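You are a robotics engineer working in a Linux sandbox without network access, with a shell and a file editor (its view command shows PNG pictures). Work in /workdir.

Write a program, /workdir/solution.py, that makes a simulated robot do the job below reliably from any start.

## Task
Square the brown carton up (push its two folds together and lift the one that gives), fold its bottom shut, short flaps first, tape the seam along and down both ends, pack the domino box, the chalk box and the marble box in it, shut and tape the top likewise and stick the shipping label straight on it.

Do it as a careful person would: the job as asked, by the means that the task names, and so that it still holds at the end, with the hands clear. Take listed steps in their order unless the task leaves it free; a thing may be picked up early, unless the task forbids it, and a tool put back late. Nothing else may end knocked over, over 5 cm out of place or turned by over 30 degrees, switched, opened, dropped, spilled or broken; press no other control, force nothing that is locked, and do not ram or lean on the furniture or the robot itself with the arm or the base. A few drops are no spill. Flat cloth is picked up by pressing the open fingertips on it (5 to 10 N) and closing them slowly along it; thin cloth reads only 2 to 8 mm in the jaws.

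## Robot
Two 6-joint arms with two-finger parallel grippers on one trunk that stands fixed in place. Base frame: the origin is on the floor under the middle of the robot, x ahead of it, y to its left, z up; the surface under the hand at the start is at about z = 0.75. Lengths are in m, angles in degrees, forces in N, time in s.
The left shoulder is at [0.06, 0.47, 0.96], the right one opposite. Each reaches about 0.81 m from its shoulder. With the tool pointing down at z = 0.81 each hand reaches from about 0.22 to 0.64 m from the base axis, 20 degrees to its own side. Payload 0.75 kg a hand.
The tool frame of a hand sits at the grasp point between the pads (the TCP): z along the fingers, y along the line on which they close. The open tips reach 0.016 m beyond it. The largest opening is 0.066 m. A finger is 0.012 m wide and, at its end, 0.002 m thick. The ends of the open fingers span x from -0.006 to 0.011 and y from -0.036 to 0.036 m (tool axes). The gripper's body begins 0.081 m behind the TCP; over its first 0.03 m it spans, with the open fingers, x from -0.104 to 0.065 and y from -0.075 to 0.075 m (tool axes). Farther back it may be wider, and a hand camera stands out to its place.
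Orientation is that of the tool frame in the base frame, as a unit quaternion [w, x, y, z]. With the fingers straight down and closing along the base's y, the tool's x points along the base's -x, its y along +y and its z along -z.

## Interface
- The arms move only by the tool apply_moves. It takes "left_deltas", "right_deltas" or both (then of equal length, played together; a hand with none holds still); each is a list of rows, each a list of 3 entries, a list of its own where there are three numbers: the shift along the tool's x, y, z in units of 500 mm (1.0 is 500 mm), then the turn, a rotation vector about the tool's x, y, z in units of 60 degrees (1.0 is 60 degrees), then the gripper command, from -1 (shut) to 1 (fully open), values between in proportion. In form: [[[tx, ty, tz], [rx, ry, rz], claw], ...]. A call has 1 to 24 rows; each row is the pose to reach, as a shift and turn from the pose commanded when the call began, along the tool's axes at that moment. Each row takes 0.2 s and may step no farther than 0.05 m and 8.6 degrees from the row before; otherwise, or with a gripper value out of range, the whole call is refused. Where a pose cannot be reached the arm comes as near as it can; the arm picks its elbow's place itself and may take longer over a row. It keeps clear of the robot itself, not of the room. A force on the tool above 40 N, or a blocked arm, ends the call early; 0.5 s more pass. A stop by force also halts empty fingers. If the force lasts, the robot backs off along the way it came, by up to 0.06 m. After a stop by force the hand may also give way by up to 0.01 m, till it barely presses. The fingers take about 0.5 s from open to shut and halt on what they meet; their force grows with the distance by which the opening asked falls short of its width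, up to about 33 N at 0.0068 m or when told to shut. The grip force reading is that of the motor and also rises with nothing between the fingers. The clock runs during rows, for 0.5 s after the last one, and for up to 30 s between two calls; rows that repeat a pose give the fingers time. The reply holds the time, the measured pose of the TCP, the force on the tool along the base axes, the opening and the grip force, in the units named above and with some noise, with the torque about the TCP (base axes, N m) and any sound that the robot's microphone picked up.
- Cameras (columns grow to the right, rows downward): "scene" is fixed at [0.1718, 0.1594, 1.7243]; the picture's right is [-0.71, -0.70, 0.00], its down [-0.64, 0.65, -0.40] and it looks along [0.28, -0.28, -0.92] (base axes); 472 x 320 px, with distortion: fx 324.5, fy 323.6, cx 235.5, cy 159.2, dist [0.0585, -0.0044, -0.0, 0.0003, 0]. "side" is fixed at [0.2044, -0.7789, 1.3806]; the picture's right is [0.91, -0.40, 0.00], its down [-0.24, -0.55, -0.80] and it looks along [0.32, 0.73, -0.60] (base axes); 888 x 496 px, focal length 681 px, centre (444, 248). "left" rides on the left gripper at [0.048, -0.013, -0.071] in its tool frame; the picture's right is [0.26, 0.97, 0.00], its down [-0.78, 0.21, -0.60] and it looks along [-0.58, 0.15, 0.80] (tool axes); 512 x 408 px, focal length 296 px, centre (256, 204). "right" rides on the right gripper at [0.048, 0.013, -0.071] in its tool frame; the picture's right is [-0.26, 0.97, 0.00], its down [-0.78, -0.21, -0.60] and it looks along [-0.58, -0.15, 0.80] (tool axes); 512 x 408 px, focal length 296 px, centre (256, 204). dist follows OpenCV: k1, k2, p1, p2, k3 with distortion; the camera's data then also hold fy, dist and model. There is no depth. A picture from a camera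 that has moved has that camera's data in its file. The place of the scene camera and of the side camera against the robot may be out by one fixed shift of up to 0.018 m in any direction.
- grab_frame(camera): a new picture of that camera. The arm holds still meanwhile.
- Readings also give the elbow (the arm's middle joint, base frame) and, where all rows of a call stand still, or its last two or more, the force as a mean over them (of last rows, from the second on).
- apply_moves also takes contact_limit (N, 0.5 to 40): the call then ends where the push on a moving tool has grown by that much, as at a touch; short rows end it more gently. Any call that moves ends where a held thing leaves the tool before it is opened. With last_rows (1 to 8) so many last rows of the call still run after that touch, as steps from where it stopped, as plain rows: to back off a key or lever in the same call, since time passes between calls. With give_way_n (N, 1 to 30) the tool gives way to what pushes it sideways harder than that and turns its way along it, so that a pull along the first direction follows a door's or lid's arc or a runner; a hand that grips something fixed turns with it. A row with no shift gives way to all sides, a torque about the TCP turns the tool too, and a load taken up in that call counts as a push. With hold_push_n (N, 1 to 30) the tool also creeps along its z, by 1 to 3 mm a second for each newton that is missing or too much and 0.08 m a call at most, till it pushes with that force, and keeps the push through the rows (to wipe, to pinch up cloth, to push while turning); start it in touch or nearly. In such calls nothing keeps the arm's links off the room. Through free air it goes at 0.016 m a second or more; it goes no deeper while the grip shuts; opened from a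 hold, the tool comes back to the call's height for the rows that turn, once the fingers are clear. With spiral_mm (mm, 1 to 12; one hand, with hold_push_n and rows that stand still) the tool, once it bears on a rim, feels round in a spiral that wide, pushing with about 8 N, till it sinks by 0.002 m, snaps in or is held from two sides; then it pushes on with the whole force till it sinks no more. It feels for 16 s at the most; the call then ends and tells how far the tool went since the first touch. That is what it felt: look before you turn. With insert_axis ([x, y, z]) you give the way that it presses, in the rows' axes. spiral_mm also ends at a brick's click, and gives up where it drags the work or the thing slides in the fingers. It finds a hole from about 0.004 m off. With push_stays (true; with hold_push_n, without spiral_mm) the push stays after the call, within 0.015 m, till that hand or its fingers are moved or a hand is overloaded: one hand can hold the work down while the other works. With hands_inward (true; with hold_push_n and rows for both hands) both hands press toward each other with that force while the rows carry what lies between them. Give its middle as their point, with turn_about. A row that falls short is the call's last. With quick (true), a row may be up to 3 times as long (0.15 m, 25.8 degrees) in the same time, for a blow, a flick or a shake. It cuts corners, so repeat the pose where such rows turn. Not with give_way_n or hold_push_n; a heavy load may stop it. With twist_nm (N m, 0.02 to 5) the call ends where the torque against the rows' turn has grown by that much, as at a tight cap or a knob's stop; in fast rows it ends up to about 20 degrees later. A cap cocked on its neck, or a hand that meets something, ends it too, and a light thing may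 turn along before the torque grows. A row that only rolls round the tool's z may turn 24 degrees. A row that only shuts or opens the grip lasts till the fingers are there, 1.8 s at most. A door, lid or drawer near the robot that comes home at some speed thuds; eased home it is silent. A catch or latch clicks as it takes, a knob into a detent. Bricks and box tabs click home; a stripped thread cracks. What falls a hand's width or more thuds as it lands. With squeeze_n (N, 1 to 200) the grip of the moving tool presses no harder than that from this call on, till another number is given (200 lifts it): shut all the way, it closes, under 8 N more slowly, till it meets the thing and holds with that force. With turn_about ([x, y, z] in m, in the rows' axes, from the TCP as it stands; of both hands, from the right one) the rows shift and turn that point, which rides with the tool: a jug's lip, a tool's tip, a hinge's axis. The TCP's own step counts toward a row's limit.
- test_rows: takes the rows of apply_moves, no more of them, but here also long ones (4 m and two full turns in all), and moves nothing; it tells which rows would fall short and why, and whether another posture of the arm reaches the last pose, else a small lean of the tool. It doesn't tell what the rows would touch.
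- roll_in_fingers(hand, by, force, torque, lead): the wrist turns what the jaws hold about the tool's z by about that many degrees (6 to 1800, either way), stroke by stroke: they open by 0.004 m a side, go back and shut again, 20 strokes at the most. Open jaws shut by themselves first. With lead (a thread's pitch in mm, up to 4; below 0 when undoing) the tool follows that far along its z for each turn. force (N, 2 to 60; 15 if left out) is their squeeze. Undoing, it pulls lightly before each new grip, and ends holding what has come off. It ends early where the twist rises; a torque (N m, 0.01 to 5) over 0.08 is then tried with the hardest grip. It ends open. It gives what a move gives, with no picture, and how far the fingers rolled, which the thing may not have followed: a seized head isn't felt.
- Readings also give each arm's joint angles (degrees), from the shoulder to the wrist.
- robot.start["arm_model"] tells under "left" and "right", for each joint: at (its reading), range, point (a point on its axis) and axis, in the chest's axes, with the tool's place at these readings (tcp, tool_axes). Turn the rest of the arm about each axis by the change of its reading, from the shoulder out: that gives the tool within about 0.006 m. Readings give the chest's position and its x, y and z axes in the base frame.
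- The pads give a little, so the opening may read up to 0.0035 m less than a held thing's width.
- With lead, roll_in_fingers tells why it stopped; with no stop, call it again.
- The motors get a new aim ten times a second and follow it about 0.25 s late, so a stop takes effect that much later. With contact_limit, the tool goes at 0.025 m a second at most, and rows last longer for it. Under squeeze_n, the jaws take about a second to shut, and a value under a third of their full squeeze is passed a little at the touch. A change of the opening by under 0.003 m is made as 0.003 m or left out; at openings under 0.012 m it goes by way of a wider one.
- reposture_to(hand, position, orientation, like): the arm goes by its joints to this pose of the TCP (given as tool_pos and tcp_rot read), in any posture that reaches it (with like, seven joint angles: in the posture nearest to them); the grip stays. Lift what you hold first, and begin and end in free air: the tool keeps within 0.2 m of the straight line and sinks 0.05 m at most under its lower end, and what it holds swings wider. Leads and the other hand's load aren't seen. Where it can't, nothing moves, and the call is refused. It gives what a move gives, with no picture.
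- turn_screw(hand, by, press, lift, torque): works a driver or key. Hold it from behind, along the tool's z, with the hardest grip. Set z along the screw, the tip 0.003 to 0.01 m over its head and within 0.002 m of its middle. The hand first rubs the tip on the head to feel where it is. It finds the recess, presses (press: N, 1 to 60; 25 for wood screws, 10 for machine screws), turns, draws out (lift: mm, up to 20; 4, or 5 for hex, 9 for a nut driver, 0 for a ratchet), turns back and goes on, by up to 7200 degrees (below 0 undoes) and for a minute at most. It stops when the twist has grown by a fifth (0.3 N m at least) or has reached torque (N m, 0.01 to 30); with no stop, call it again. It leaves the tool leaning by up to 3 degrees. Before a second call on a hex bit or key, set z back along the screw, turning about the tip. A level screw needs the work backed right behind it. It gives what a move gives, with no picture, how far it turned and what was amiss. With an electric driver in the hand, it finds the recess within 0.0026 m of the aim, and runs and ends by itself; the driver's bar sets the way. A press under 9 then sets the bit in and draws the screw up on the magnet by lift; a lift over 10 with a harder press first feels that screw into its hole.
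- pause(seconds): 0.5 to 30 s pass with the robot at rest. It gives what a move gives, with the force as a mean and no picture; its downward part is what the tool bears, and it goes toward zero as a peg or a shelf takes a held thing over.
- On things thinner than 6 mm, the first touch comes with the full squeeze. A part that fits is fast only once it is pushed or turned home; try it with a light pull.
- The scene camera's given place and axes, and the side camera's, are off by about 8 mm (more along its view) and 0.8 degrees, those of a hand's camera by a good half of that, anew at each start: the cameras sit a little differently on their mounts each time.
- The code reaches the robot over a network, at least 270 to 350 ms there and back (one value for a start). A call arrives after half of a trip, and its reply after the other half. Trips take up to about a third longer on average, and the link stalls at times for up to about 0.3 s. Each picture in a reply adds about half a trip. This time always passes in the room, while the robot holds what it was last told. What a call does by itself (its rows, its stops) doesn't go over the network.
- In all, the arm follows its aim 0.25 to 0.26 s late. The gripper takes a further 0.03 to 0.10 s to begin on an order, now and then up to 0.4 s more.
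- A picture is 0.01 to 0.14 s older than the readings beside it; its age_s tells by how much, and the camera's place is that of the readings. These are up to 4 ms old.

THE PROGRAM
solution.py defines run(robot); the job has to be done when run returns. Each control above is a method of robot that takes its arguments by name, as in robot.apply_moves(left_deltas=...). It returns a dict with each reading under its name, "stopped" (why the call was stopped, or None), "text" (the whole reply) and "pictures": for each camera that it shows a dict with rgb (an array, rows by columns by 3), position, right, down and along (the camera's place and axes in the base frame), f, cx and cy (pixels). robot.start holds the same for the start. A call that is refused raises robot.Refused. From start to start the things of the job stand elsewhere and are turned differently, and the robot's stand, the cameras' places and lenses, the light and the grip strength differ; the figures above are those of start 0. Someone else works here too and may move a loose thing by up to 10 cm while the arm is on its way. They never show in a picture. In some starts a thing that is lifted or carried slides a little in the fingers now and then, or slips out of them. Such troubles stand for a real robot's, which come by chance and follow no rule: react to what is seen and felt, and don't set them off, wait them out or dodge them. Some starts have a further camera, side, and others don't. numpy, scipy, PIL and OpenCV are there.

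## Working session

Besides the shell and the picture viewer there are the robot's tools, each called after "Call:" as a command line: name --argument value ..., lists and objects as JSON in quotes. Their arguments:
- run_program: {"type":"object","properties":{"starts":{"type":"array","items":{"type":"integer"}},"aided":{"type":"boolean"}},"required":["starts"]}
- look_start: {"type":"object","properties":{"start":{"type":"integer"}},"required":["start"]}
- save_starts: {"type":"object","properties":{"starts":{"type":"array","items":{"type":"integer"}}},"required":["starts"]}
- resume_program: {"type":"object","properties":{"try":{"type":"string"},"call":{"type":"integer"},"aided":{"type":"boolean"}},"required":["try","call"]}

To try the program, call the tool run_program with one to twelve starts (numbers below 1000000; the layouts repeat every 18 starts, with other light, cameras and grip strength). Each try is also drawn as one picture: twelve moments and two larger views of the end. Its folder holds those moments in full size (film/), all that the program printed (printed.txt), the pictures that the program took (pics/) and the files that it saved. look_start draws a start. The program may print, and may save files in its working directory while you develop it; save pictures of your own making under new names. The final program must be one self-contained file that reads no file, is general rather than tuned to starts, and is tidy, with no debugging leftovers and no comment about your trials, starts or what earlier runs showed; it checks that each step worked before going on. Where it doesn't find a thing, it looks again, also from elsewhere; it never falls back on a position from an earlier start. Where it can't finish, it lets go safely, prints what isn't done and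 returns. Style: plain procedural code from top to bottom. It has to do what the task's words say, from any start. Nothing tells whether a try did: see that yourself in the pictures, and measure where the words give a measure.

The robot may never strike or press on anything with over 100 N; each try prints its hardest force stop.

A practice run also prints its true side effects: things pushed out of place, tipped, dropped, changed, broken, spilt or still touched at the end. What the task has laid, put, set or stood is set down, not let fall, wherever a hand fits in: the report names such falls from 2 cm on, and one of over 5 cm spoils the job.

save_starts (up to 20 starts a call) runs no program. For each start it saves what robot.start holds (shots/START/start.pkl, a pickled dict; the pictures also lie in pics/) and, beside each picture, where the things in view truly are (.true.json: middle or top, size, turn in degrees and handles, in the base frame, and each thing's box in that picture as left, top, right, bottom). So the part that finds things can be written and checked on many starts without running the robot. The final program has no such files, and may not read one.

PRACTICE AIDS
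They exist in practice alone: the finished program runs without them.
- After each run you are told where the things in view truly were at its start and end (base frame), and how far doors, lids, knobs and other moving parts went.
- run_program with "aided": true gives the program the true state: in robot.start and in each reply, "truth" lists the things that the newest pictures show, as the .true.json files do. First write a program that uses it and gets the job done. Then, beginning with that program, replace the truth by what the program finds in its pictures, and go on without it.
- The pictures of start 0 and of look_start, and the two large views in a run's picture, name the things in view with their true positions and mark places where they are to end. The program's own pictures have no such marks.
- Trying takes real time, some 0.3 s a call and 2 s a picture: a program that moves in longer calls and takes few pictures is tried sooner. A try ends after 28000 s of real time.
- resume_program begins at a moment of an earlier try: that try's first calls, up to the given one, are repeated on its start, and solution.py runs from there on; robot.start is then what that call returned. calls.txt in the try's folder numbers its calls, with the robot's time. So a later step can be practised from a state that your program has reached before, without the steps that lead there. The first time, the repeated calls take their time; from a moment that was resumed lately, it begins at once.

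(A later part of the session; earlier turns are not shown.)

```bash
cd /workdir && ls -la . src dev runs | head -150
```

```text
.:
total 88
drwxr-xr-x 10 agent agent  4096 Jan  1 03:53 .
drwxr-xr-x 22 root  root   4096 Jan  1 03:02 ..
drwxr-xr-x  2 agent agent  4096 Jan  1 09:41 __pycache__
drwxr-xr-x  2 agent agent  4096 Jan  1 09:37 dev
drwxr-xr-x  2 agent agent  4096 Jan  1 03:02 pics
drwxr-xr-x 62 agent agent  4096 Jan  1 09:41 runs
drwxr-xr-x 20 agent agent  4096 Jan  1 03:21 shots
-rw-r--r--  1 agent agent 34795 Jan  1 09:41 solution.py
drwxr-xr-x  2 agent agent  4096 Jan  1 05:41 src
drwxr-xr-x  3 agent agent  4096 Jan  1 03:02 start0
drwxr-xr-x  2 agent agent  4096 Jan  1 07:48 v

dev:
total 236
drwxr-xr-x  2 agent agent 4096 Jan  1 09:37 .
drwxr-xr-x 10 agent agent 4096 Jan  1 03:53 ..
-rw-r--r--  1 agent agent 2146 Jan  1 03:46 ba1.py
-rw-r--r--  1 agent agent 2566 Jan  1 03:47 ba2.py
-rw-r--r--  1 agent agent 2592 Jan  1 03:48 ba3.py
-rw-r--r--  1 agent agent  586 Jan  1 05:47 crop.py
-rw-r--r--  1 agent agent 9644 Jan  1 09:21 dbg.py
-rw-r--r--  1 agent agent 3095 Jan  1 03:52 design.py
-rw-r--r--  1 agent agent 2419 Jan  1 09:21 dry.py
-rw-r--r--  1 agent agent  892 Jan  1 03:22 e1.py
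-rw-r--r--  1 agent agent 1408 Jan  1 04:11 e10.py
-rw-r--r--  1 agent agent 2111 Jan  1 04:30 e11.py
-rw-r--r--  1 agent agent 2220 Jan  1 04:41 e12.py
-rw-r--r--  1 agent agent 1525 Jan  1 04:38 e13.py
-rw-r--r--  1 agent agent 2712 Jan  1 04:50 e14.py
-rw-r--r--  1 agent agent 1070 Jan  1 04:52 e15.py
-rw-r--r--  1 agent agent 1285 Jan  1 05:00 e16.py
-rw-r--r--  1 agent agent  598 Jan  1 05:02 e17.py
-rw-r--r--  1 agent agent  956 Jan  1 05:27 e18.py
-rw-r--r--  1 agent agent 1490 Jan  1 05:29 e19.py
-rw-r--r--  1 agent agent 1184 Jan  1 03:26 e2.py
-rw-r--r--  1 agent agent  806 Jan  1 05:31 e20.py
-rw-r--r--  1 agent agent 1395 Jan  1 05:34 e21.py
-rw-r--r--  1 agent agent 2060 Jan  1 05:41 e22.py
-rw-r--r--  1 agent agent 3342 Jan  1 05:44 e23.py
-rw-r--r--  1 agent agent 2806 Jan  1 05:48 e24.py
-rw-r--r--  1 agent agent 2182 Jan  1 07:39 e25.py
-rw-r--r--  1 agent agent 2055 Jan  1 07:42 e26.py
-rw-r--r--  1 agent agent 2071 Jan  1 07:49 e27.py
-rw-r--r--  1 agent agent  823 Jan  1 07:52 e28.py
-rw-r--r--  1 agent agent 2918 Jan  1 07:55 e29.py
-rw-r--r--  1 agent agent 1316 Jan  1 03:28 e3.py
-rw-r--r--  1 agent agent 1806 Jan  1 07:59 e30.py
-rw-r--r--  1 agent agent  861 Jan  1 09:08 e31.py
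-rw-r--r--  1 agent agent  838 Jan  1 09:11 e32.py
-rw-r--r--  1 agent agent 1193 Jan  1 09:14 e33.py
-rw-r--r--  1 agent agent  626 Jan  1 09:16 e34.py
-rw-r--r--  1 agent agent 1485 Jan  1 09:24 e35.py
-rw-r--r--  1 agent agent  557 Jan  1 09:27 e36.py
-rw-r--r--  1 agent agent 1722 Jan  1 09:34 e37.py
-rw-r--r--  1 agent agent 1972 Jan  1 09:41 e38.py
-rw-r--r--  1 agent agent 2922 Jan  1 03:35 e4.py
-rw-r--r--  1 agent agent 3496 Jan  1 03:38 e5.py
-rw-r--r--  1 agent agent 2495 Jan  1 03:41 e6.py
-rw-r--r--  1 agent agent  436 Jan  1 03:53 e7.py
-rw-r--r--  1 agent agent 1543 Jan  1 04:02 e8.py
-rw-r--r--  1 agent agent 1476 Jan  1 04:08 e9.py
-rw-r--r--  1 agent agent 2682 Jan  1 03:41 kin.py
-rw-r--r--  1 agent agent  830 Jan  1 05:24 lay.py
-rw-r--r--  1 agent agent 4110 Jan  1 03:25 lib0.py
-rwxr-xr-x  1 agent agent  189 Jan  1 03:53 mk.sh
-rw-r--r--  1 agent agent  627 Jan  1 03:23 mont.py
-rw-r--r--  1 agent agent 1192 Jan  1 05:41 mosaic0.py
-rw-r--r--  1 agent agent  286 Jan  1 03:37 t.py
-rw-r--r--  1 agent agent 1082 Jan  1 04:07 u.py
-rw-r--r--  1 agent agent 1059 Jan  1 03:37 vis0.py

runs:
total 248
drwxr-xr-x 62 agent agent 4096 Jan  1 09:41 .
drwxr-xr-x 10 agent agent 4096 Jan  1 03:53 ..
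drwxr-xr-x  4 agent agent 4096 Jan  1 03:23 002_start1
drwxr-xr-x  4 agent agent 4096 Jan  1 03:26 003_start1
drwxr-xr-x  4 agent agent 4096 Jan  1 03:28 004_start1
drwxr-xr-x  4 agent agent 4096 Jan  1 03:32 005_start1
drwxr-xr-x  4 agent agent 4096 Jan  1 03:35 006_start1
drwxr-xr-x  4 agent agent 4096 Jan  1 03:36 006_start19
drwxr-xr-x  4 agent agent 4096 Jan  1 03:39 007_start1
drwxr-xr-x  4 agent agent 4096 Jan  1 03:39 007_start19
drwxr-xr-x  4 agent agent 4096 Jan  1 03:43 008_start1
drwxr-xr-x  4 agent agent 4096 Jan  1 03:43 008_start19
drwxr-xr-x  4 agent agent 4096 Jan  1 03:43 008_start7
drwxr-xr-x  4 agent agent 4096 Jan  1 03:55 009_start0
drwxr-xr-x  4 agent agent 4096 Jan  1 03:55 009_start1
drwxr-xr-x  4 agent agent 4096 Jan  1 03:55 009_start7
drwxr-xr-x  4 agent agent 4096 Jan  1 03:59 010_start7
drwxr-xr-x  4 agent agent 4096 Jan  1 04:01 011_start7
drwxr-xr-x  4 agent agent 4096 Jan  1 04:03 012_start7
drwxr-xr-x  4 agent agent 4096 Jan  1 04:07 013_start1
drwxr-xr-x  4 agent agent 4096 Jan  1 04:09 014_start1
drwxr-xr-x  3 agent agent 4096 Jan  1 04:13 015_start1
drwxr-xr-x  4 agent agent 4096 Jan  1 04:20 016_start1
drwxr-xr-x  3 agent agent 4096 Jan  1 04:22 017_start1
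drwxr-xr-x  3 agent agent 4096 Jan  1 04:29 018_start1
drwxr-xr-x  3 agent agent 4096 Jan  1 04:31 019_start1
drwxr-xr-x  3 agent agent 4096 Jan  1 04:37 020_start1
drwxr-xr-x  4 agent agent 4096 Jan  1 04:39 021_start1
drwxr-xr-x  3 agent agent 4096 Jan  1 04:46 022_start1
drwxr-xr-x  3 agent agent 4096 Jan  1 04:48 023_start1
drwxr-xr-x  3 agent agent 4096 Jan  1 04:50 024_start1
drwxr-xr-x  4 agent agent 4096 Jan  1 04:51 025_start1
drwxr-xr-x  4 agent agent 4096 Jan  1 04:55 026_start1
drwxr-xr-x  4 agent agent 4096 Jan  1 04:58 027_start1
drwxr-xr-x  4 agent agent 4096 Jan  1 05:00 028_start1
drwxr-xr-x  4 agent agent 4096 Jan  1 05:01 029_start1
drwxr-xr-x  3 agent agent 4096 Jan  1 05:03 030_start1
drwxr-xr-x  4 agent agent 4096 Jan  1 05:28 031_start1
drwxr-xr-x  4 agent agent 4096 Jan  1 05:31 032_start1
drwxr-xr-x  4 agent agent 4096 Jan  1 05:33 033_start1
drwxr-xr-x  4 agent agent 4096 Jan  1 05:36 034_start1
drwxr-xr-x  4 agent agent 4096 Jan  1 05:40 035_start1
drwxr-xr-x  4 agent agent 4096 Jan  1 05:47 036_start1
drwxr-xr-x  4 agent agent 4096 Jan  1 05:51 037_start1
drwxr-xr-x  4 agent agent 4096 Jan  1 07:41 038_start1
drwxr-xr-x  4 agent agent 4096 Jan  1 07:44 039_start1
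drwxr-xr-x  4 agent agent 4096 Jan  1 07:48 040_start1
drwxr-xr-x  4 agent agent 4096 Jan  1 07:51 041_start1
drwxr-xr-x  4 agent agent 4096 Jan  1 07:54 042_start1
drwxr-xr-x  4 agent agent 4096 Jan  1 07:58 043_start1
drwxr-xr-x  4 agent agent 4096 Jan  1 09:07 044_start1
drwxr-xr-x  4 agent agent 4096 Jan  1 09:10 045_start1
drwxr-xr-x  4 agent agent 4096 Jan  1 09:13 046_start1
drwxr-xr-x  4 agent agent 4096 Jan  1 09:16 047_start1
drwxr-xr-x  4 agent agent 4096 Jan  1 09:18 048_start1
drwxr-xr-x  4 agent agent 4096 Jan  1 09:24 049_start1
drwxr-xr-x  4 agent agent 4096 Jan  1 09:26 050_start1
drwxr-xr-x  4 agent agent 4096 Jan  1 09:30 051_start1
drwxr-xr-x  4 agent agent 4096 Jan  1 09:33 052_start1
drwxr-xr-x  4 agent agent 4096 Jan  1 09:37 053_start1
drwxr-xr-x  4 agent agent 4096 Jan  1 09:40 054_start1
drwxr-xr-x  4 agent agent 4096 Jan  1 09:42 055_start1

src:
total 32
drwxr-xr-x  2 agent agent  4096 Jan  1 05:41 .
drwxr-xr-x 10 agent agent  4096 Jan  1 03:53 ..
-rw-r--r--  1 agent agent 11932 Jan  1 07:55 a_base.py
-rw-r--r--  1 agent agent  7955 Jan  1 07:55 b_calib.py
-rw-r--r--  1 agent agent  3292 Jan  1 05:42 c_room.py
```

```bash
cd /workdir && cat src/a_base.py
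```

```text
import cv2
import numpy as np
from scipy.spatial.distance import cdist
from scipy.spatial.transform import Rotation

HANDS = ('left', 'right')
X, Y, Z = np.eye(3)
S = {}          # what is known: the robot, its last readings, its calibration, the things


class Failed(Exception):
    """A step of the job that could not be done."""


# ---------------------------------------------------------------- geometry

def sind(a):
    return np.sin(np.radians(a))


def cosd(a):
    return np.cos(np.radians(a))


def norm(v):
    return float(np.linalg.norm(v))


def unit(v):
    return np.asarray(v, float) / norm(v)


def wrap(a, period=360):
    return (a + period / 2) % period - period / 2


def heading(a):
    return np.array([cosd(a), sind(a), 0.0])


def yaw_of(v):
    return float(np.degrees(np.arctan2(v[1], v[0])))


def turn(degrees):
    """Rotation matrix of a rotation vector in degrees."""
    return cv2.Rodrigues(np.radians(np.array(degrees, float)))[0]


def turn_of(R):
    return np.degrees(Rotation.from_matrix(R).as_rotvec())


def axes_zy(z, y):
    """Tool axes with the fingers along z, closing as near along y as can be."""
    z = unit(z)
    y = unit(y - z * np.dot(y, z))
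    return np.column_stack([np.cross(y, z), y, z])


def axes_zx(z, x):
    z = unit(z)
    x = unit(x - z * np.dot(x, z))
    return np.column_stack([x, np.cross(z, x), z])


def placed(point, R, offset):
    """The tool pose that brings the tool's point `offset` to `point`."""
    return point - R @ np.asarray(offset, float), R


# ---------------------------------------------------------------- the arms

LIMITS = np.array([[-175, 175], [-104, 70], [2, 178], [-175, 175], [-105, 126], [-175, 175]], float)
STIFFNESS = np.array([3.7, 3.7, 3.7, 0.9, 1.7, 0.18])      # N m for a degree
UPPER, FORE, HAND, BEND = 0.30594, 0.3, 0.1997, 11.31
SIDE = {'left': -1, 'right': 1}
TIP = 0.016


def about_z(a):
    c, s = cosd(a), sind(a)
    return np.array([[c, -s, 0], [s, c, 0], [0, 0, 1.0]])


def about_y(a):
    c, s = cosd(a), sind(a)
    return np.array([[c, 0, s], [0, 1.0, 0], [-s, 0, c]])


def shoulder(hand):
    return np.array([0.06, -SIDE[hand] * 0.47, 0.96])


def links(hand, q):
    """Elbow, wrist, TCP and tool axes at the joint angles q."""
    s = SIDE[hand]
    A = about_z(s * q[0])
    B = A @ about_y(q[1] + q[2])
    R = B @ about_z(s * q[3]) @ about_y(q[4]) @ about_z(s * q[5])
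    elbow = shoulder(hand) + A @ about_y(q[1] + BEND)[:, 2] * UPPER
    wrist = elbow + B[:, 2] * FORE
    return elbow, wrist, wrist + R[:, 2] * HAND, R


def forward(hand, q):
    return links(hand, q)[2:]


def inverse(hand, p, R, near=None, margin=0.0):
    """Joint angles for a tool pose, in the posture nearest to `near`; None if there are none."""
    s = SIDE[hand]
    d = p - R[:, 2] * HAND - shoulder(hand)
    reach = norm(d)
    if not 0.1 < reach < UPPER + FORE - 0.002 - margin * 0.002:
        return None
    azimuth = yaw_of(d)
    down = np.degrees(np.arccos(d[2] / reach))
    q2 = down - BEND - np.degrees(np.arccos((UPPER ** 2 + reach ** 2 - FORE ** 2) / (2 * UPPER * reach)))
    pitch = down + np.degrees(np.arccos((FORE ** 2 + reach ** 2 - UPPER ** 2) / (2 * FORE * reach)))
    W = (about_z(azimuth) @ about_y(pitch)).T @ R
    found = []
    for f in (1, -1):
        q = np.array([s * azimuth, q2, pitch - q2, s * yaw_of(f * W[:, 2]),
                      f * np.degrees(np.arccos(np.clip(W[2, 2], -1, 1))), s * yaw_of([-f * W[2, 0], f * W[2, 1]])])
        if (q >= LIMITS[:, 0] + margin).all() and (q <= LIMITS[:, 1] - margin).all():
            found.append(q)
    near = np.array([30, 0, 90, 0, 90, 0]) if near is None else near
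    return min(found, key=lambda q: np.abs(q - near).sum()) if found else None


def read_pose(hand):
    w, x, y, z = S['read'][hand + '_tcp_rot']
    return np.array(S['read'][hand + '_tool_pos']), Rotation.from_quat([x, y, z, w]).as_matrix()


def read_joints(hand):
    coarse = np.delete(S['read'][hand + '_joint angles'], 2)
    fine = inverse(hand, *read_pose(hand), near=coarse)
    return coarse if fine is None or np.abs(fine - coarse).max() > 0.5 else fine


def joints(hand):
    """The true joint angles: the readings plus their calibrated offsets."""
    return read_joints(hand) + S[hand]['offset']


def pose(hand):
    return forward(hand, joints(hand))


def aim(hand):
    """What the hand was last told: position, axes, grip and push."""
    return (*forward(hand, S[hand]['aim']), S[hand]['grip'], S[hand]['push'])


def gap(hand):
    return S['read'][hand + '_finger_gap']


def claw(width):
    return float(np.clip(2 * width / 0.066 - 1, -1, 1))


def call(name, **arguments):
    reply = getattr(S['robot'], name)(**arguments)
    if 'time' in reply:
        S['read'] = reply
    return reply


def trailing(hand, q, way):
    """How far the soft joints stay behind their command when they move in the senses `way`."""
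    elbow, wrist, tcp, _ = links(hand, q)
    out = heading(SIDE[hand] * q[0])
    load = 9.81 * np.dot(0.85 * elbow + 0.99 * wrist + 0.36 * tcp - 2.2 * shoulder(hand), out)
    friction = np.array([0.17, 0.1 + 0.16 * load, 0.32, 0.23, 0.29, 0.23]) * S[hand]['friction']
    return friction * way + np.array([0, -0.06 - 0.17 * load, -0.5, 0.05, 0.12, 0])


def yielding(hand, q, forces):
    """How far the soft joints give way where the hand exerts forces: a list of (force, its point in tool axes)."""
    elbow, wrist, tcp, R = links(hand, q)
    s = SIDE[hand]
    across, fore = about_z(s * q[0])[:, 1], unit(wrist - elbow)
    axes = np.array([s * Z, across, across, s * fore, turn(fore * s * q[3]) @ across, s * R[:, 2]])
    origins = np.array([shoulder(hand), shoulder(hand), elbow, wrist, wrist, wrist])
    return sum((axes * np.cross(tcp + R @ point - origins, force)).sum(1) for force, point in forces) / STIFFNESS


def sync(hand):
    """Command the pose where the arm stands, so that the commanded pose is known exactly."""
    reading = S['read']
    S[hand].update(command=read_pose(hand), aim=joints(hand), way=np.zeros(6), push=np.zeros(3))
    try:
        call('reposture_to', hand=hand, position=list(reading[hand + '_tool_pos']),
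             orientation=list(reading[hand + '_tcp_rot']), like=list(reading[hand + '_joint angles']))
    except S['robot'].Refused:
        pass


def rows_of(hand, commands):
    p0, R0 = S[hand]['command']
    return [[(R0.T @ (p - p0) / 0.5).tolist(), (turn_of(R0.T @ R) / 60).tolist(), float(g)] for p, R, g in commands]


def empty(hand):
    """Note that a hand holds nothing and pushes with its fingertips."""
    S[hand].update(point=np.array([0, 0, TIP]), weight=(np.zeros(3), np.zeros(3)), load=None)


def play(tracks, **options):
    """Run lists of (true joint angles, grip, push) for one or both arms. False if the robot stopped early."""
    commands = {hand: [] for hand in tracks}
    last = {hand: S[hand]['command'] for hand in tracks}
    for hand in tracks:
        S[hand]['aim'] = joints(hand)
    for k in range(max(len(track) for track in tracks.values())):
        goal, parts = {}, 1
        for hand, track in tracks.items():
            q, grip, push = track[min(k, len(track) - 1)]
            arm = S[hand]
            arm['way'] = np.clip(arm['way'] + (q - arm['aim']) / 0.25, -1, 1)
            arm.update(aim=q, grip=grip, push=push)
            given = yielding(hand, q, [(push, arm['point']), arm['weight']])
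            p, R = forward(hand, q - arm['offset'] + trailing(hand, q, arm['way']) + given)
            goal[hand] = p, turn_of(last[hand][1].T @ R)
            parts = max(parts, int(norm(p - last[hand][0]) / 0.049) + 1, int(norm(goal[hand][1]) / 8.4) + 1)
        for hand, (p, spin) in goal.items():
            p0, R0 = last[hand]
            commands[hand] += [(p0 + (p - p0) * i / parts, R0 @ turn(spin * i / parts), S[hand]['grip'])
                               for i in range(1, parts + 1)]
            last[hand] = commands[hand][-1][:2]
    for k in range(0, len(commands[hand]), 24):
        reply = call('apply_moves', **{h + '_deltas': rows_of(h, c[k:k + 24]) for h, c in commands.items()}, **options)
        for hand in tracks:
            S[hand]['command'] = commands[hand][k:k + 24][-1][:2]
        if reply['stopped'] or 'out of reach' in reply['text']:
            for hand in tracks:
                sync(hand)
            return False
    return True


def track_of(hand, poses):
    """Joint angles, grip and push along a list of (position, axes[, grip[, push]])."""
    q, grip, track = S[hand]['aim'], S[hand]['grip'], []
    for target in poses:
        q, before = inverse(hand, target[0], target[1], near=q), q
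        if q is None or (track and np.abs(q - before).max() > 60):
            raise Failed(f'the {hand} hand cannot reach {np.round(target[0], 3)}')
        grip = target[2] if len(target) > 2 else grip
        track.append((q, grip, target[3] if len(target) > 3 else np.zeros(3)))
    return track


def follow(hold=0, left=None, right=None, **options):
    """Move along lists of poses, one for each row."""
    lists = {hand: poses for hand, poses in zip(HANDS, (left, right)) if poses}
    return play({hand: track_of(hand, poses + poses[-1:] * hold) for hand, poses in lists.items()}, **options)


def between(a, b, count):
    """Poses from a to b. The grip is b's from the first; a push grows or fades on the way."""
    spin = turn_of(a[1].T @ b[1])
    pushes = [end[3] if len(end) > 3 else np.zeros(3) for end in (a, b)]
    return [(a[0] + (b[0] - a[0]) * f, a[1] @ turn(spin * f), *b[2:3],
             *([pushes[0] + (pushes[1] - pushes[0]) * f] if len(b) > 2 else [])) for f in np.arange(1, count + 1) / count]


def rows_needed(a, b, step):
    return int(max(norm(b[0] - a[0]) / step, norm(turn_of(a[1].T @ b[1])) / min(7, step * 250))) + 1


def move(left=None, right=None, step=0.035, **options):
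    """Move one or both tools in a straight line to (position, axes[, grip])."""
    goals = {hand: goal for hand, goal in zip(HANDS, (left, right)) if goal is not None}
    count = max(rows_needed(aim(hand), goal, step) for hand, goal in goals.items())
    return follow(**{hand: between(aim(hand), goal, count) for hand, goal in goals.items()}, **options)


def shift(hand, by, push=None, **options):
    p, R, grip, _ = aim(hand)
    return move(**{hand: (p + by, R, grip, np.zeros(3) if push is None else push)}, **options)


def set_grip(hand, grip, hold=2, **options):
    return play({hand: [(S[hand]['aim'], grip, S[hand]['push'])] * (1 + hold)}, **options)


def swing_joints(goals, step=0.04, **options):
    """Move by the joints to (joint angles, grip) for one or both arms."""
    count = 1
    for hand, (q, _) in goals.items():
        way = [forward(hand, S[hand]['aim'] + (q - S[hand]['aim']) * s) for s in np.linspace(0, 1, 11)]
        count = max(count, 1 + int(10 * max(max(norm(a[0] - b[0]) / step, norm(turn_of(a[1].T @ b[1])) / (190 * step))
                                            for a, b in zip(way, way[1:]))))
    return play({hand: [(S[hand]['aim'] + (q - S[hand]['aim']) * i / count, grip, np.zeros(3)) for i in range(1, count + 1)]
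                 for hand, (q, grip) in goals.items()}, **options)


def swing(left=None, right=None, **options):
    goals = {hand: track_of(hand, [goal])[0][:2] for hand, goal in zip(HANDS, (left, right)) if goal is not None}
    return swing_joints(goals, **options)


def reposture(hand, q):
    """Let the robot take an arm to the true joint angles q by its own way, also into another posture."""
    arm = S[hand]
    told = q - arm['offset'] + trailing(hand, q, np.zeros(6)) + yielding(hand, q, [arm['weight']])
    p, R = forward(hand, told)
    call('reposture_to', hand=hand, position=p.tolist(), like=np.insert(told, 2, 0).tolist(),
         orientation=np.roll(Rotation.from_matrix(R).as_quat(), 1).tolist())
    arm.update(command=(p, R), aim=q, way=np.zeros(6), push=np.zeros(3))
```

```bash
cd /workdir && cat dev/dbg.py; cat dev/mk.sh
```

```text
# ---- dev only
import pickle, os, time
np.set_printoptions(precision=4, suppress=True, linewidth=170)
DBG={'n':0,'T':{},'quiet':False}
START=int(os.getcwd().split('start')[-1]) if 'start' in os.getcwd() else -1
_call=call; _picture=picture
def call(name,**kw):
    r=_call(name,**kw); DBG['n']+=1
    if r.get('truth'):
        DBG['now']={t['name']:t for t in r['truth']}; DBG['T'].update(DBG['now'])
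    if 'time' in r:
        extra=[l for l in r['text'].split('\n') if not l.startswith(('time','left_','right_','chest','left joints','right joints','stops so far'))]
        if extra and not DBG['quiet']: print('   >>',DBG['n'],[e[:150] for e in extra])
    return r
_play=play
def play(tracks,**o):
    ok=_play(tracks,**o)
    if ok:
        with open('log.pkl','ab') as f: pickle.dump({h:dict(q=read_joints(h),c=inverse(h,*S[h]['command'],near=read_joints(h)),F=S['read'][h+'_wrist_force'],T=S['read'][h+'_torque'],off=S[h]['offset']) for h in HANDS},f)
    return ok
def picture(hand):
    s=_picture(hand); pickle.dump(dict(s,n=DBG['n'],truth=DBG.get('now')),open('shot_%03d.pkl'%DBG['n'],'wb')); return s
def mark(name):
    print('MARK',name,'call',DBG['n']); pickle.dump(({k:v for k,v in S.items() if k!='robot'},DBG),open(f'state_{name}.pkl','wb'))
def resume(robot,run,name):
    a,b=pickle.load(open(f'/workdir/runs/{run}/state_{name}.pkl','rb')); S.update(a); DBG.update(b); S['robot']=robot
    for h in HANDS:
        if 'push' not in S[h]: empty(h); S[h]['push']=np.zeros(3)
def truth_start(robot):
    DBG['now']={t['name']:t for t in robot.start.get('truth') or []}; DBG['T'].update(DBG['now'])
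def show(tag='',hands='lr'):
    for h in HANDS:
        if h[0] in hands:
            p,R=pose(h); a=aim(h)
            print(DBG['n'],tag,h[0],np.round(p*1000).astype(int),'err',np.round((p-a[0])*1000,1),np.round(turn_of(R@a[1].T),1),'F',S['read'][h+'_wrist_force'],'gap',gap(h),S['read']['stopped'] or '')
def carton(tag=''):
    T=DBG['now']; s=' '.join(''.join(w[:2] for w in n.split()[2:])+'=%.0f'%t['now'] for n,t in sorted(T.items()) if 'now' in t)
    c=T.get('brown carton'); print('    carton',tag,(c['centre'],c['yaw'],c['tilt']) if c else None,s)
def side(): call('grab_frame',camera='side' if 'side' in DBG.get('cams',['side']) else 'scene')
def fixcal():
    for h in HANDS: S[h]['friction']=np.ones(6)
def look_pose(hand,eye,target,down):
    Rc=axes_zy(np.array(target)-np.array(eye),np.array(down,float))@turn([-10,0,0]); R=Rc@S[hand]['mount'][1].T
    return np.array(eye)-R@S[hand]['mount'][0],R
DOWN=np.diag([-1.,1,-1])
def A(*v): return np.array(v,float)
def ctruth(T=None):
    """front wall centre, axes (u,v,w), theta, flaps from whatever truth parts are listed"""
    T=T or DBG['now']; P={n[13:]:t for n,t in T.items() if n.startswith('brown carton ') and 'pivot' in t}
    w=[P[n]['now'] for n in('left wall','right wall') if n in P]+[180-P[n]['now'] for n in('back wall',) if n in P]
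    t=w[0] if w else DBG.get('theta',90); DBG['theta']=t
    e=A(-cosd(t),0,sind(t)); n=A(sind(t),0,cosd(t)); a=A(.11,0,.0015); b=A(-.11,0,.0015); U,V=X,Y
    M={'left wall':(a+.15*e,-V),'right wall':(b,-V),'back wall':(b+.15*e,-V)}
    for end,s in(('bottom',-1),('top',1)):
        M[f'front {end} flap']=(s*.0505*V,-s*U); M[f'back {end} flap']=(b+.15*e+A(.11,0,.00175)+s*.0505*V,s*U)
        M[f'left {end} flap']=(a+.075*e+n*.00175+s*.047*V,-s*e); M[f'right {end} flap']=(b+.075*e-n*.00175+s*.047*V,s*e)
    ks=[k for k in P if k in M]
    if len(ks)<2: return None
    # (u,v,w) is left-handed: mirror v to fit
    F=A(1,-1,1); m=np.array([M[k][0]*F for k in ks]); d=np.array([P[k]['pivot'] for k in ks])
    H=(d-d.mean(0)).T@(m-m.mean(0))+0.01*sum(np.outer(P[k]['axis'],M[k][1]*F) for k in ks)
    Uu,_,Vt=np.linalg.svd(H); R=Uu@np.diag([1,1,np.linalg.det(Uu@Vt)])@Vt
    return d.mean(0)-R@m.mean(0),R*F,t,{''.join(x[0] if x not in('back','bottom') else x[:2] for x in k.split()[:2]):P[k]['now'] for k in ks if 'flap' in k}
def carton(tag=''):
    c=ctruth()
    if c is None: print('    carton',tag,'not listed'); return
    O,R,t,f=c; mid=O+R@A(-.075*cosd(t),0,.075*sind(t)+.0015)
    print('    carton',tag,'mid',np.round(mid*1000).astype(int),'u',np.round(R[:,0],2),'v',np.round(R[:,1],2),'th %.1f'%t,' '.join('%s=%.0f'%kv for kv in sorted(f.items())))
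ramp=lambda t,a,b: float(np.clip((t-a)/(b-a),0,1))
def cframe():
    O,R,t,f=ctruth(); return O+R@A(-.075*cosd(t),0,.075*sind(t)+.0015),np.column_stack([R[:,0],R[:,2],R[:,1]])
def qs(tag=''): print('    q',tag,[np.round(joints(h)).astype(int).tolist() for h in HANDS])
BOX=A(.1135,.0785,.1255)
def turned_path(C,K,C1,K1,lift=0.035,n=18):
    spin=turn_of(K1@K.T); out=[(C+Z*lift*f,K) for f in(.3,.65,1)]
    for f in np.linspace(0,1,n)[1:]:
        T=turn(spin*f)@K; c=C+(C1-C)*f; c[2]=.75+lift+np.abs(T[2])@BOX; out.append((c,T))
    return out
def short_pose(C,out,phi,yaw,r=0.05,lean=None):
    lean=30-16*ramp(phi,10,110) if lean is None else lean
    hinge=C+out*0.1118+Z*0.047; d=Z*cosd(phi)-out*sind(phi); n=out*cosd(phi)+Z*sind(phi)
    z=-Z*cosd(lean)-out*sind(lean); R=turn(z*yaw)@axes_zx(z,-out)
    return (*placed(hinge+d*r+n*(0.002+0.004*abs(cosd(phi))),R,(0.002,0,TIP)),-1.0)
def arcs(P,a,b,d,**k):
    T=[P(x) for x in np.linspace(a,b,int(abs(b-a)/d)+1)[1:]]; follow(**{h:[t[h] for t in T] for h in T[0]},**k)
def seam():
    if 'fake' in DBG: return DBG['fake']
    C,K=cframe(); t=K[:,0]*np.sign(K[:,0]@heading(160)); t=unit(t*A(1,1,0)); return C,t,np.cross(t,Z)
def on_flap(hinge,out,phi,r,off):
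    return hinge+(Z*cosd(phi)-out*sind(phi))*r+(out*cosd(phi)+Z*sind(phi))*off
def goto(h,P,*then):
    W=postures(h,[P,*then])
    if not W: raise Failed(f'no posture {h} '+str([[(lambda q:None if q is None else np.round(q).astype(int).tolist())(inverse(h,x[0],x[1],near=A(0,0,0,0,b,0))) for x in ([P,*then][::max(1,len(then)//4)])] for b in(900,-900)]))
    reposture(h,W[0][0]); move(**{h:P})
def raised(P,d): return (P[0]+d,*P[1:3])

def expect(C,t): pass
GA=-0.048
ROLLER=A(-(0.1415-GA),-0.0335,-0.004)
def gunR(n,t):
    a=-Z*cosd(n)+t*sind(n); b=-Z*sind(n)-t*cosd(n); return np.column_stack([-a,b,np.cross(-a,b)])
GUNPTS=np.array([(GA-a,b+0.017,z) for z in(-0.033,0.026) for a,b in [(.037+.0535*cosd(k),.009+.0535*sind(k)) for k in range(0,360,30)]+[(.1415+.012*cosd(k),-.0505+.012*sind(k)) for k in range(0,360,60)]+[(.13,-.0245),(0,-.035),(.07,-.05)]]+[(GA-a,b,z) for a in(-.153,-.12,-.09) for b in(-.012,.012) for z in(-.018,.01)])
def gun():
    g=DBG['now'].get('red tape gun')
    if not g: print('   no gun'); return
    p,R=pose('right'); c=R.T@(g['centre']-p); hd=R.T@(g['handles'][0]-p); d=c-hd
    print('    gun in tool',np.round(c*1000),np.round(hd*1000),'pivot %.0f inplane %.0f'%(np.degrees(np.arctan2(d[2],-d[0])),np.degrees(np.arcsin(d[1]/norm(d)))-10.3),[n for n in DBG['now'] if 'tape' in n and 'gun' not in n])

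def leaning(t,w,along,across): return unit(-t*np.tan(np.radians(along))-w*np.tan(np.radians(across))-Z)
def flaps(): return ctruth()[3] if S['robot'] else {}
def real(): return S['robot'] is not None
def roller_true():
    g=DBG['now'].get('red tape gun')
    if not g: return None
    p,R=pose('right'); return ROLLER+R.T@(g['centre']-p)-A(-.048,.017,-.004)
def where(tag=''):
    r=roller_true(); C,t,w=seam(); p,R=pose('right')
    if r is None: print(tag,'no gun listed'); return
    d=p+R@r-C; print(DBG['n'],tag,'roller u,w,z',np.round(A(d@t,d@w,d[2])*1000),'n %.0f'%np.degrees(np.arcsin(-R[:,0]@t)),'F',S['read']['right_wrist_force'],'T',S['read']['right_torque'],'gap',gap('right'),[n for n in DBG['now'] if 'tape' in n and 'gun' not in n])
def scene(): call('grab_frame',camera='scene')
def gun_frame():
    g=DBG['now'].get('red tape gun')
    if not g: return None
    p,R=pose('right'); d=unit(np.array(g['centre'])-g['handles'][0]); z=unit(R[:,2]-d*(d@R[:,2])); a=turn(z*10.3)@d
    return np.array(g['centre']),a,np.cross(-z,a),z
def where(tag=''):
    f=gun_frame(); C,t,w=seam(); p,R=pose('right')
    if f is None: print(tag,'no gun listed'); return
    G,a,b,z=f; C,K=cframe(); up=K[:,2]*np.sign(K[2,2]); t=K[:,0]*np.sign(K[:,0]@t); d=G+a*.1415-b*.0505-C; ax=R[:,0]*np.sign(R[:,0]@a)
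    print(DBG['n'],tag,'roller',np.round(A(d@t,d@w,d@up)*1000),'n %.0f gun %.0f piv %.0f'%(np.degrees(np.arcsin(ax@t)),np.degrees(np.arcsin(a@t)),np.degrees(np.arcsin(a@R[:,2]))),'err',np.round(A(t,w,Z)@(p-aim('right')[0])*1000),'F',np.round(A(t,w,Z)@S['read']['right_wrist_force'],1),'Tz %.2f'%(R[:,2]@S['read']['right_torque']),'gap',gap('right'),'C',np.round(C*1000),[n for n in DBG['now'] if 'tape' in n and 'gun' not in n] or '')
def roller_true():
    G,a,b,z=gun_frame(); p,R=pose('right'); return R.T@(G+a*.1415-b*.0505-p)
GA=-0.046
def gunR(n,t):
    a=-Z*cosd(n)+t*sind(n); b=-Z*sind(n)-t*cosd(n); return np.column_stack([a,-b,np.cross(b,a)])
def gpt(a,b,z=0): return A(a-GA,-(b+0.017),z-0.006)
ROLLER=gpt(.1415,-.0505)
GUNPTS=np.array([gpt(a,b,z) for z in(-0.029,0.029) for a,b in [(.037+.0535*cosd(k),.009+.0535*sind(k)) for k in range(0,360,30)]+[(.1415+.012*cosd(k),-.0505+.012*sind(k)) for k in range(0,360,60)]+[(.13,-.0245),(0,-.035),(.07,-.05)]]+[gpt(a,b,z) for a in(-.153,-.12,-.09) for b in(-.029,-.005) for z in(-.014,.014)])
def gun(tag=''):
    f=gun_frame()
    if f is None: print('   no gun'); return
    G,a,b,z=f; p,R=pose('right'); g=DBG['now']['red tape gun']
    print('    gun',tag,'grip point off',np.round((R.T@(G+a*GA-b*.017-p))*1000),'pivot %.0f inplane %.0f'%(np.degrees(np.arcsin(a@R[:,2])),np.degrees(np.arcsin(a@R[:,1]))),'tilt',g['tilt'],'foot',g['foot_top_z'][0],'gap',gap('right'),'F',S['read']['right_wrist_force'],S['read']['right_grasp_force'])
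#!/bin/bash
# mk.sh experiment.py : solution.py = src (without z_) + dbg + experiment
cd /workdir; cat $(ls src/[a-y]*.py) dev/dbg.py dev/$1 > solution.py; python -m py_compile solution.py
```

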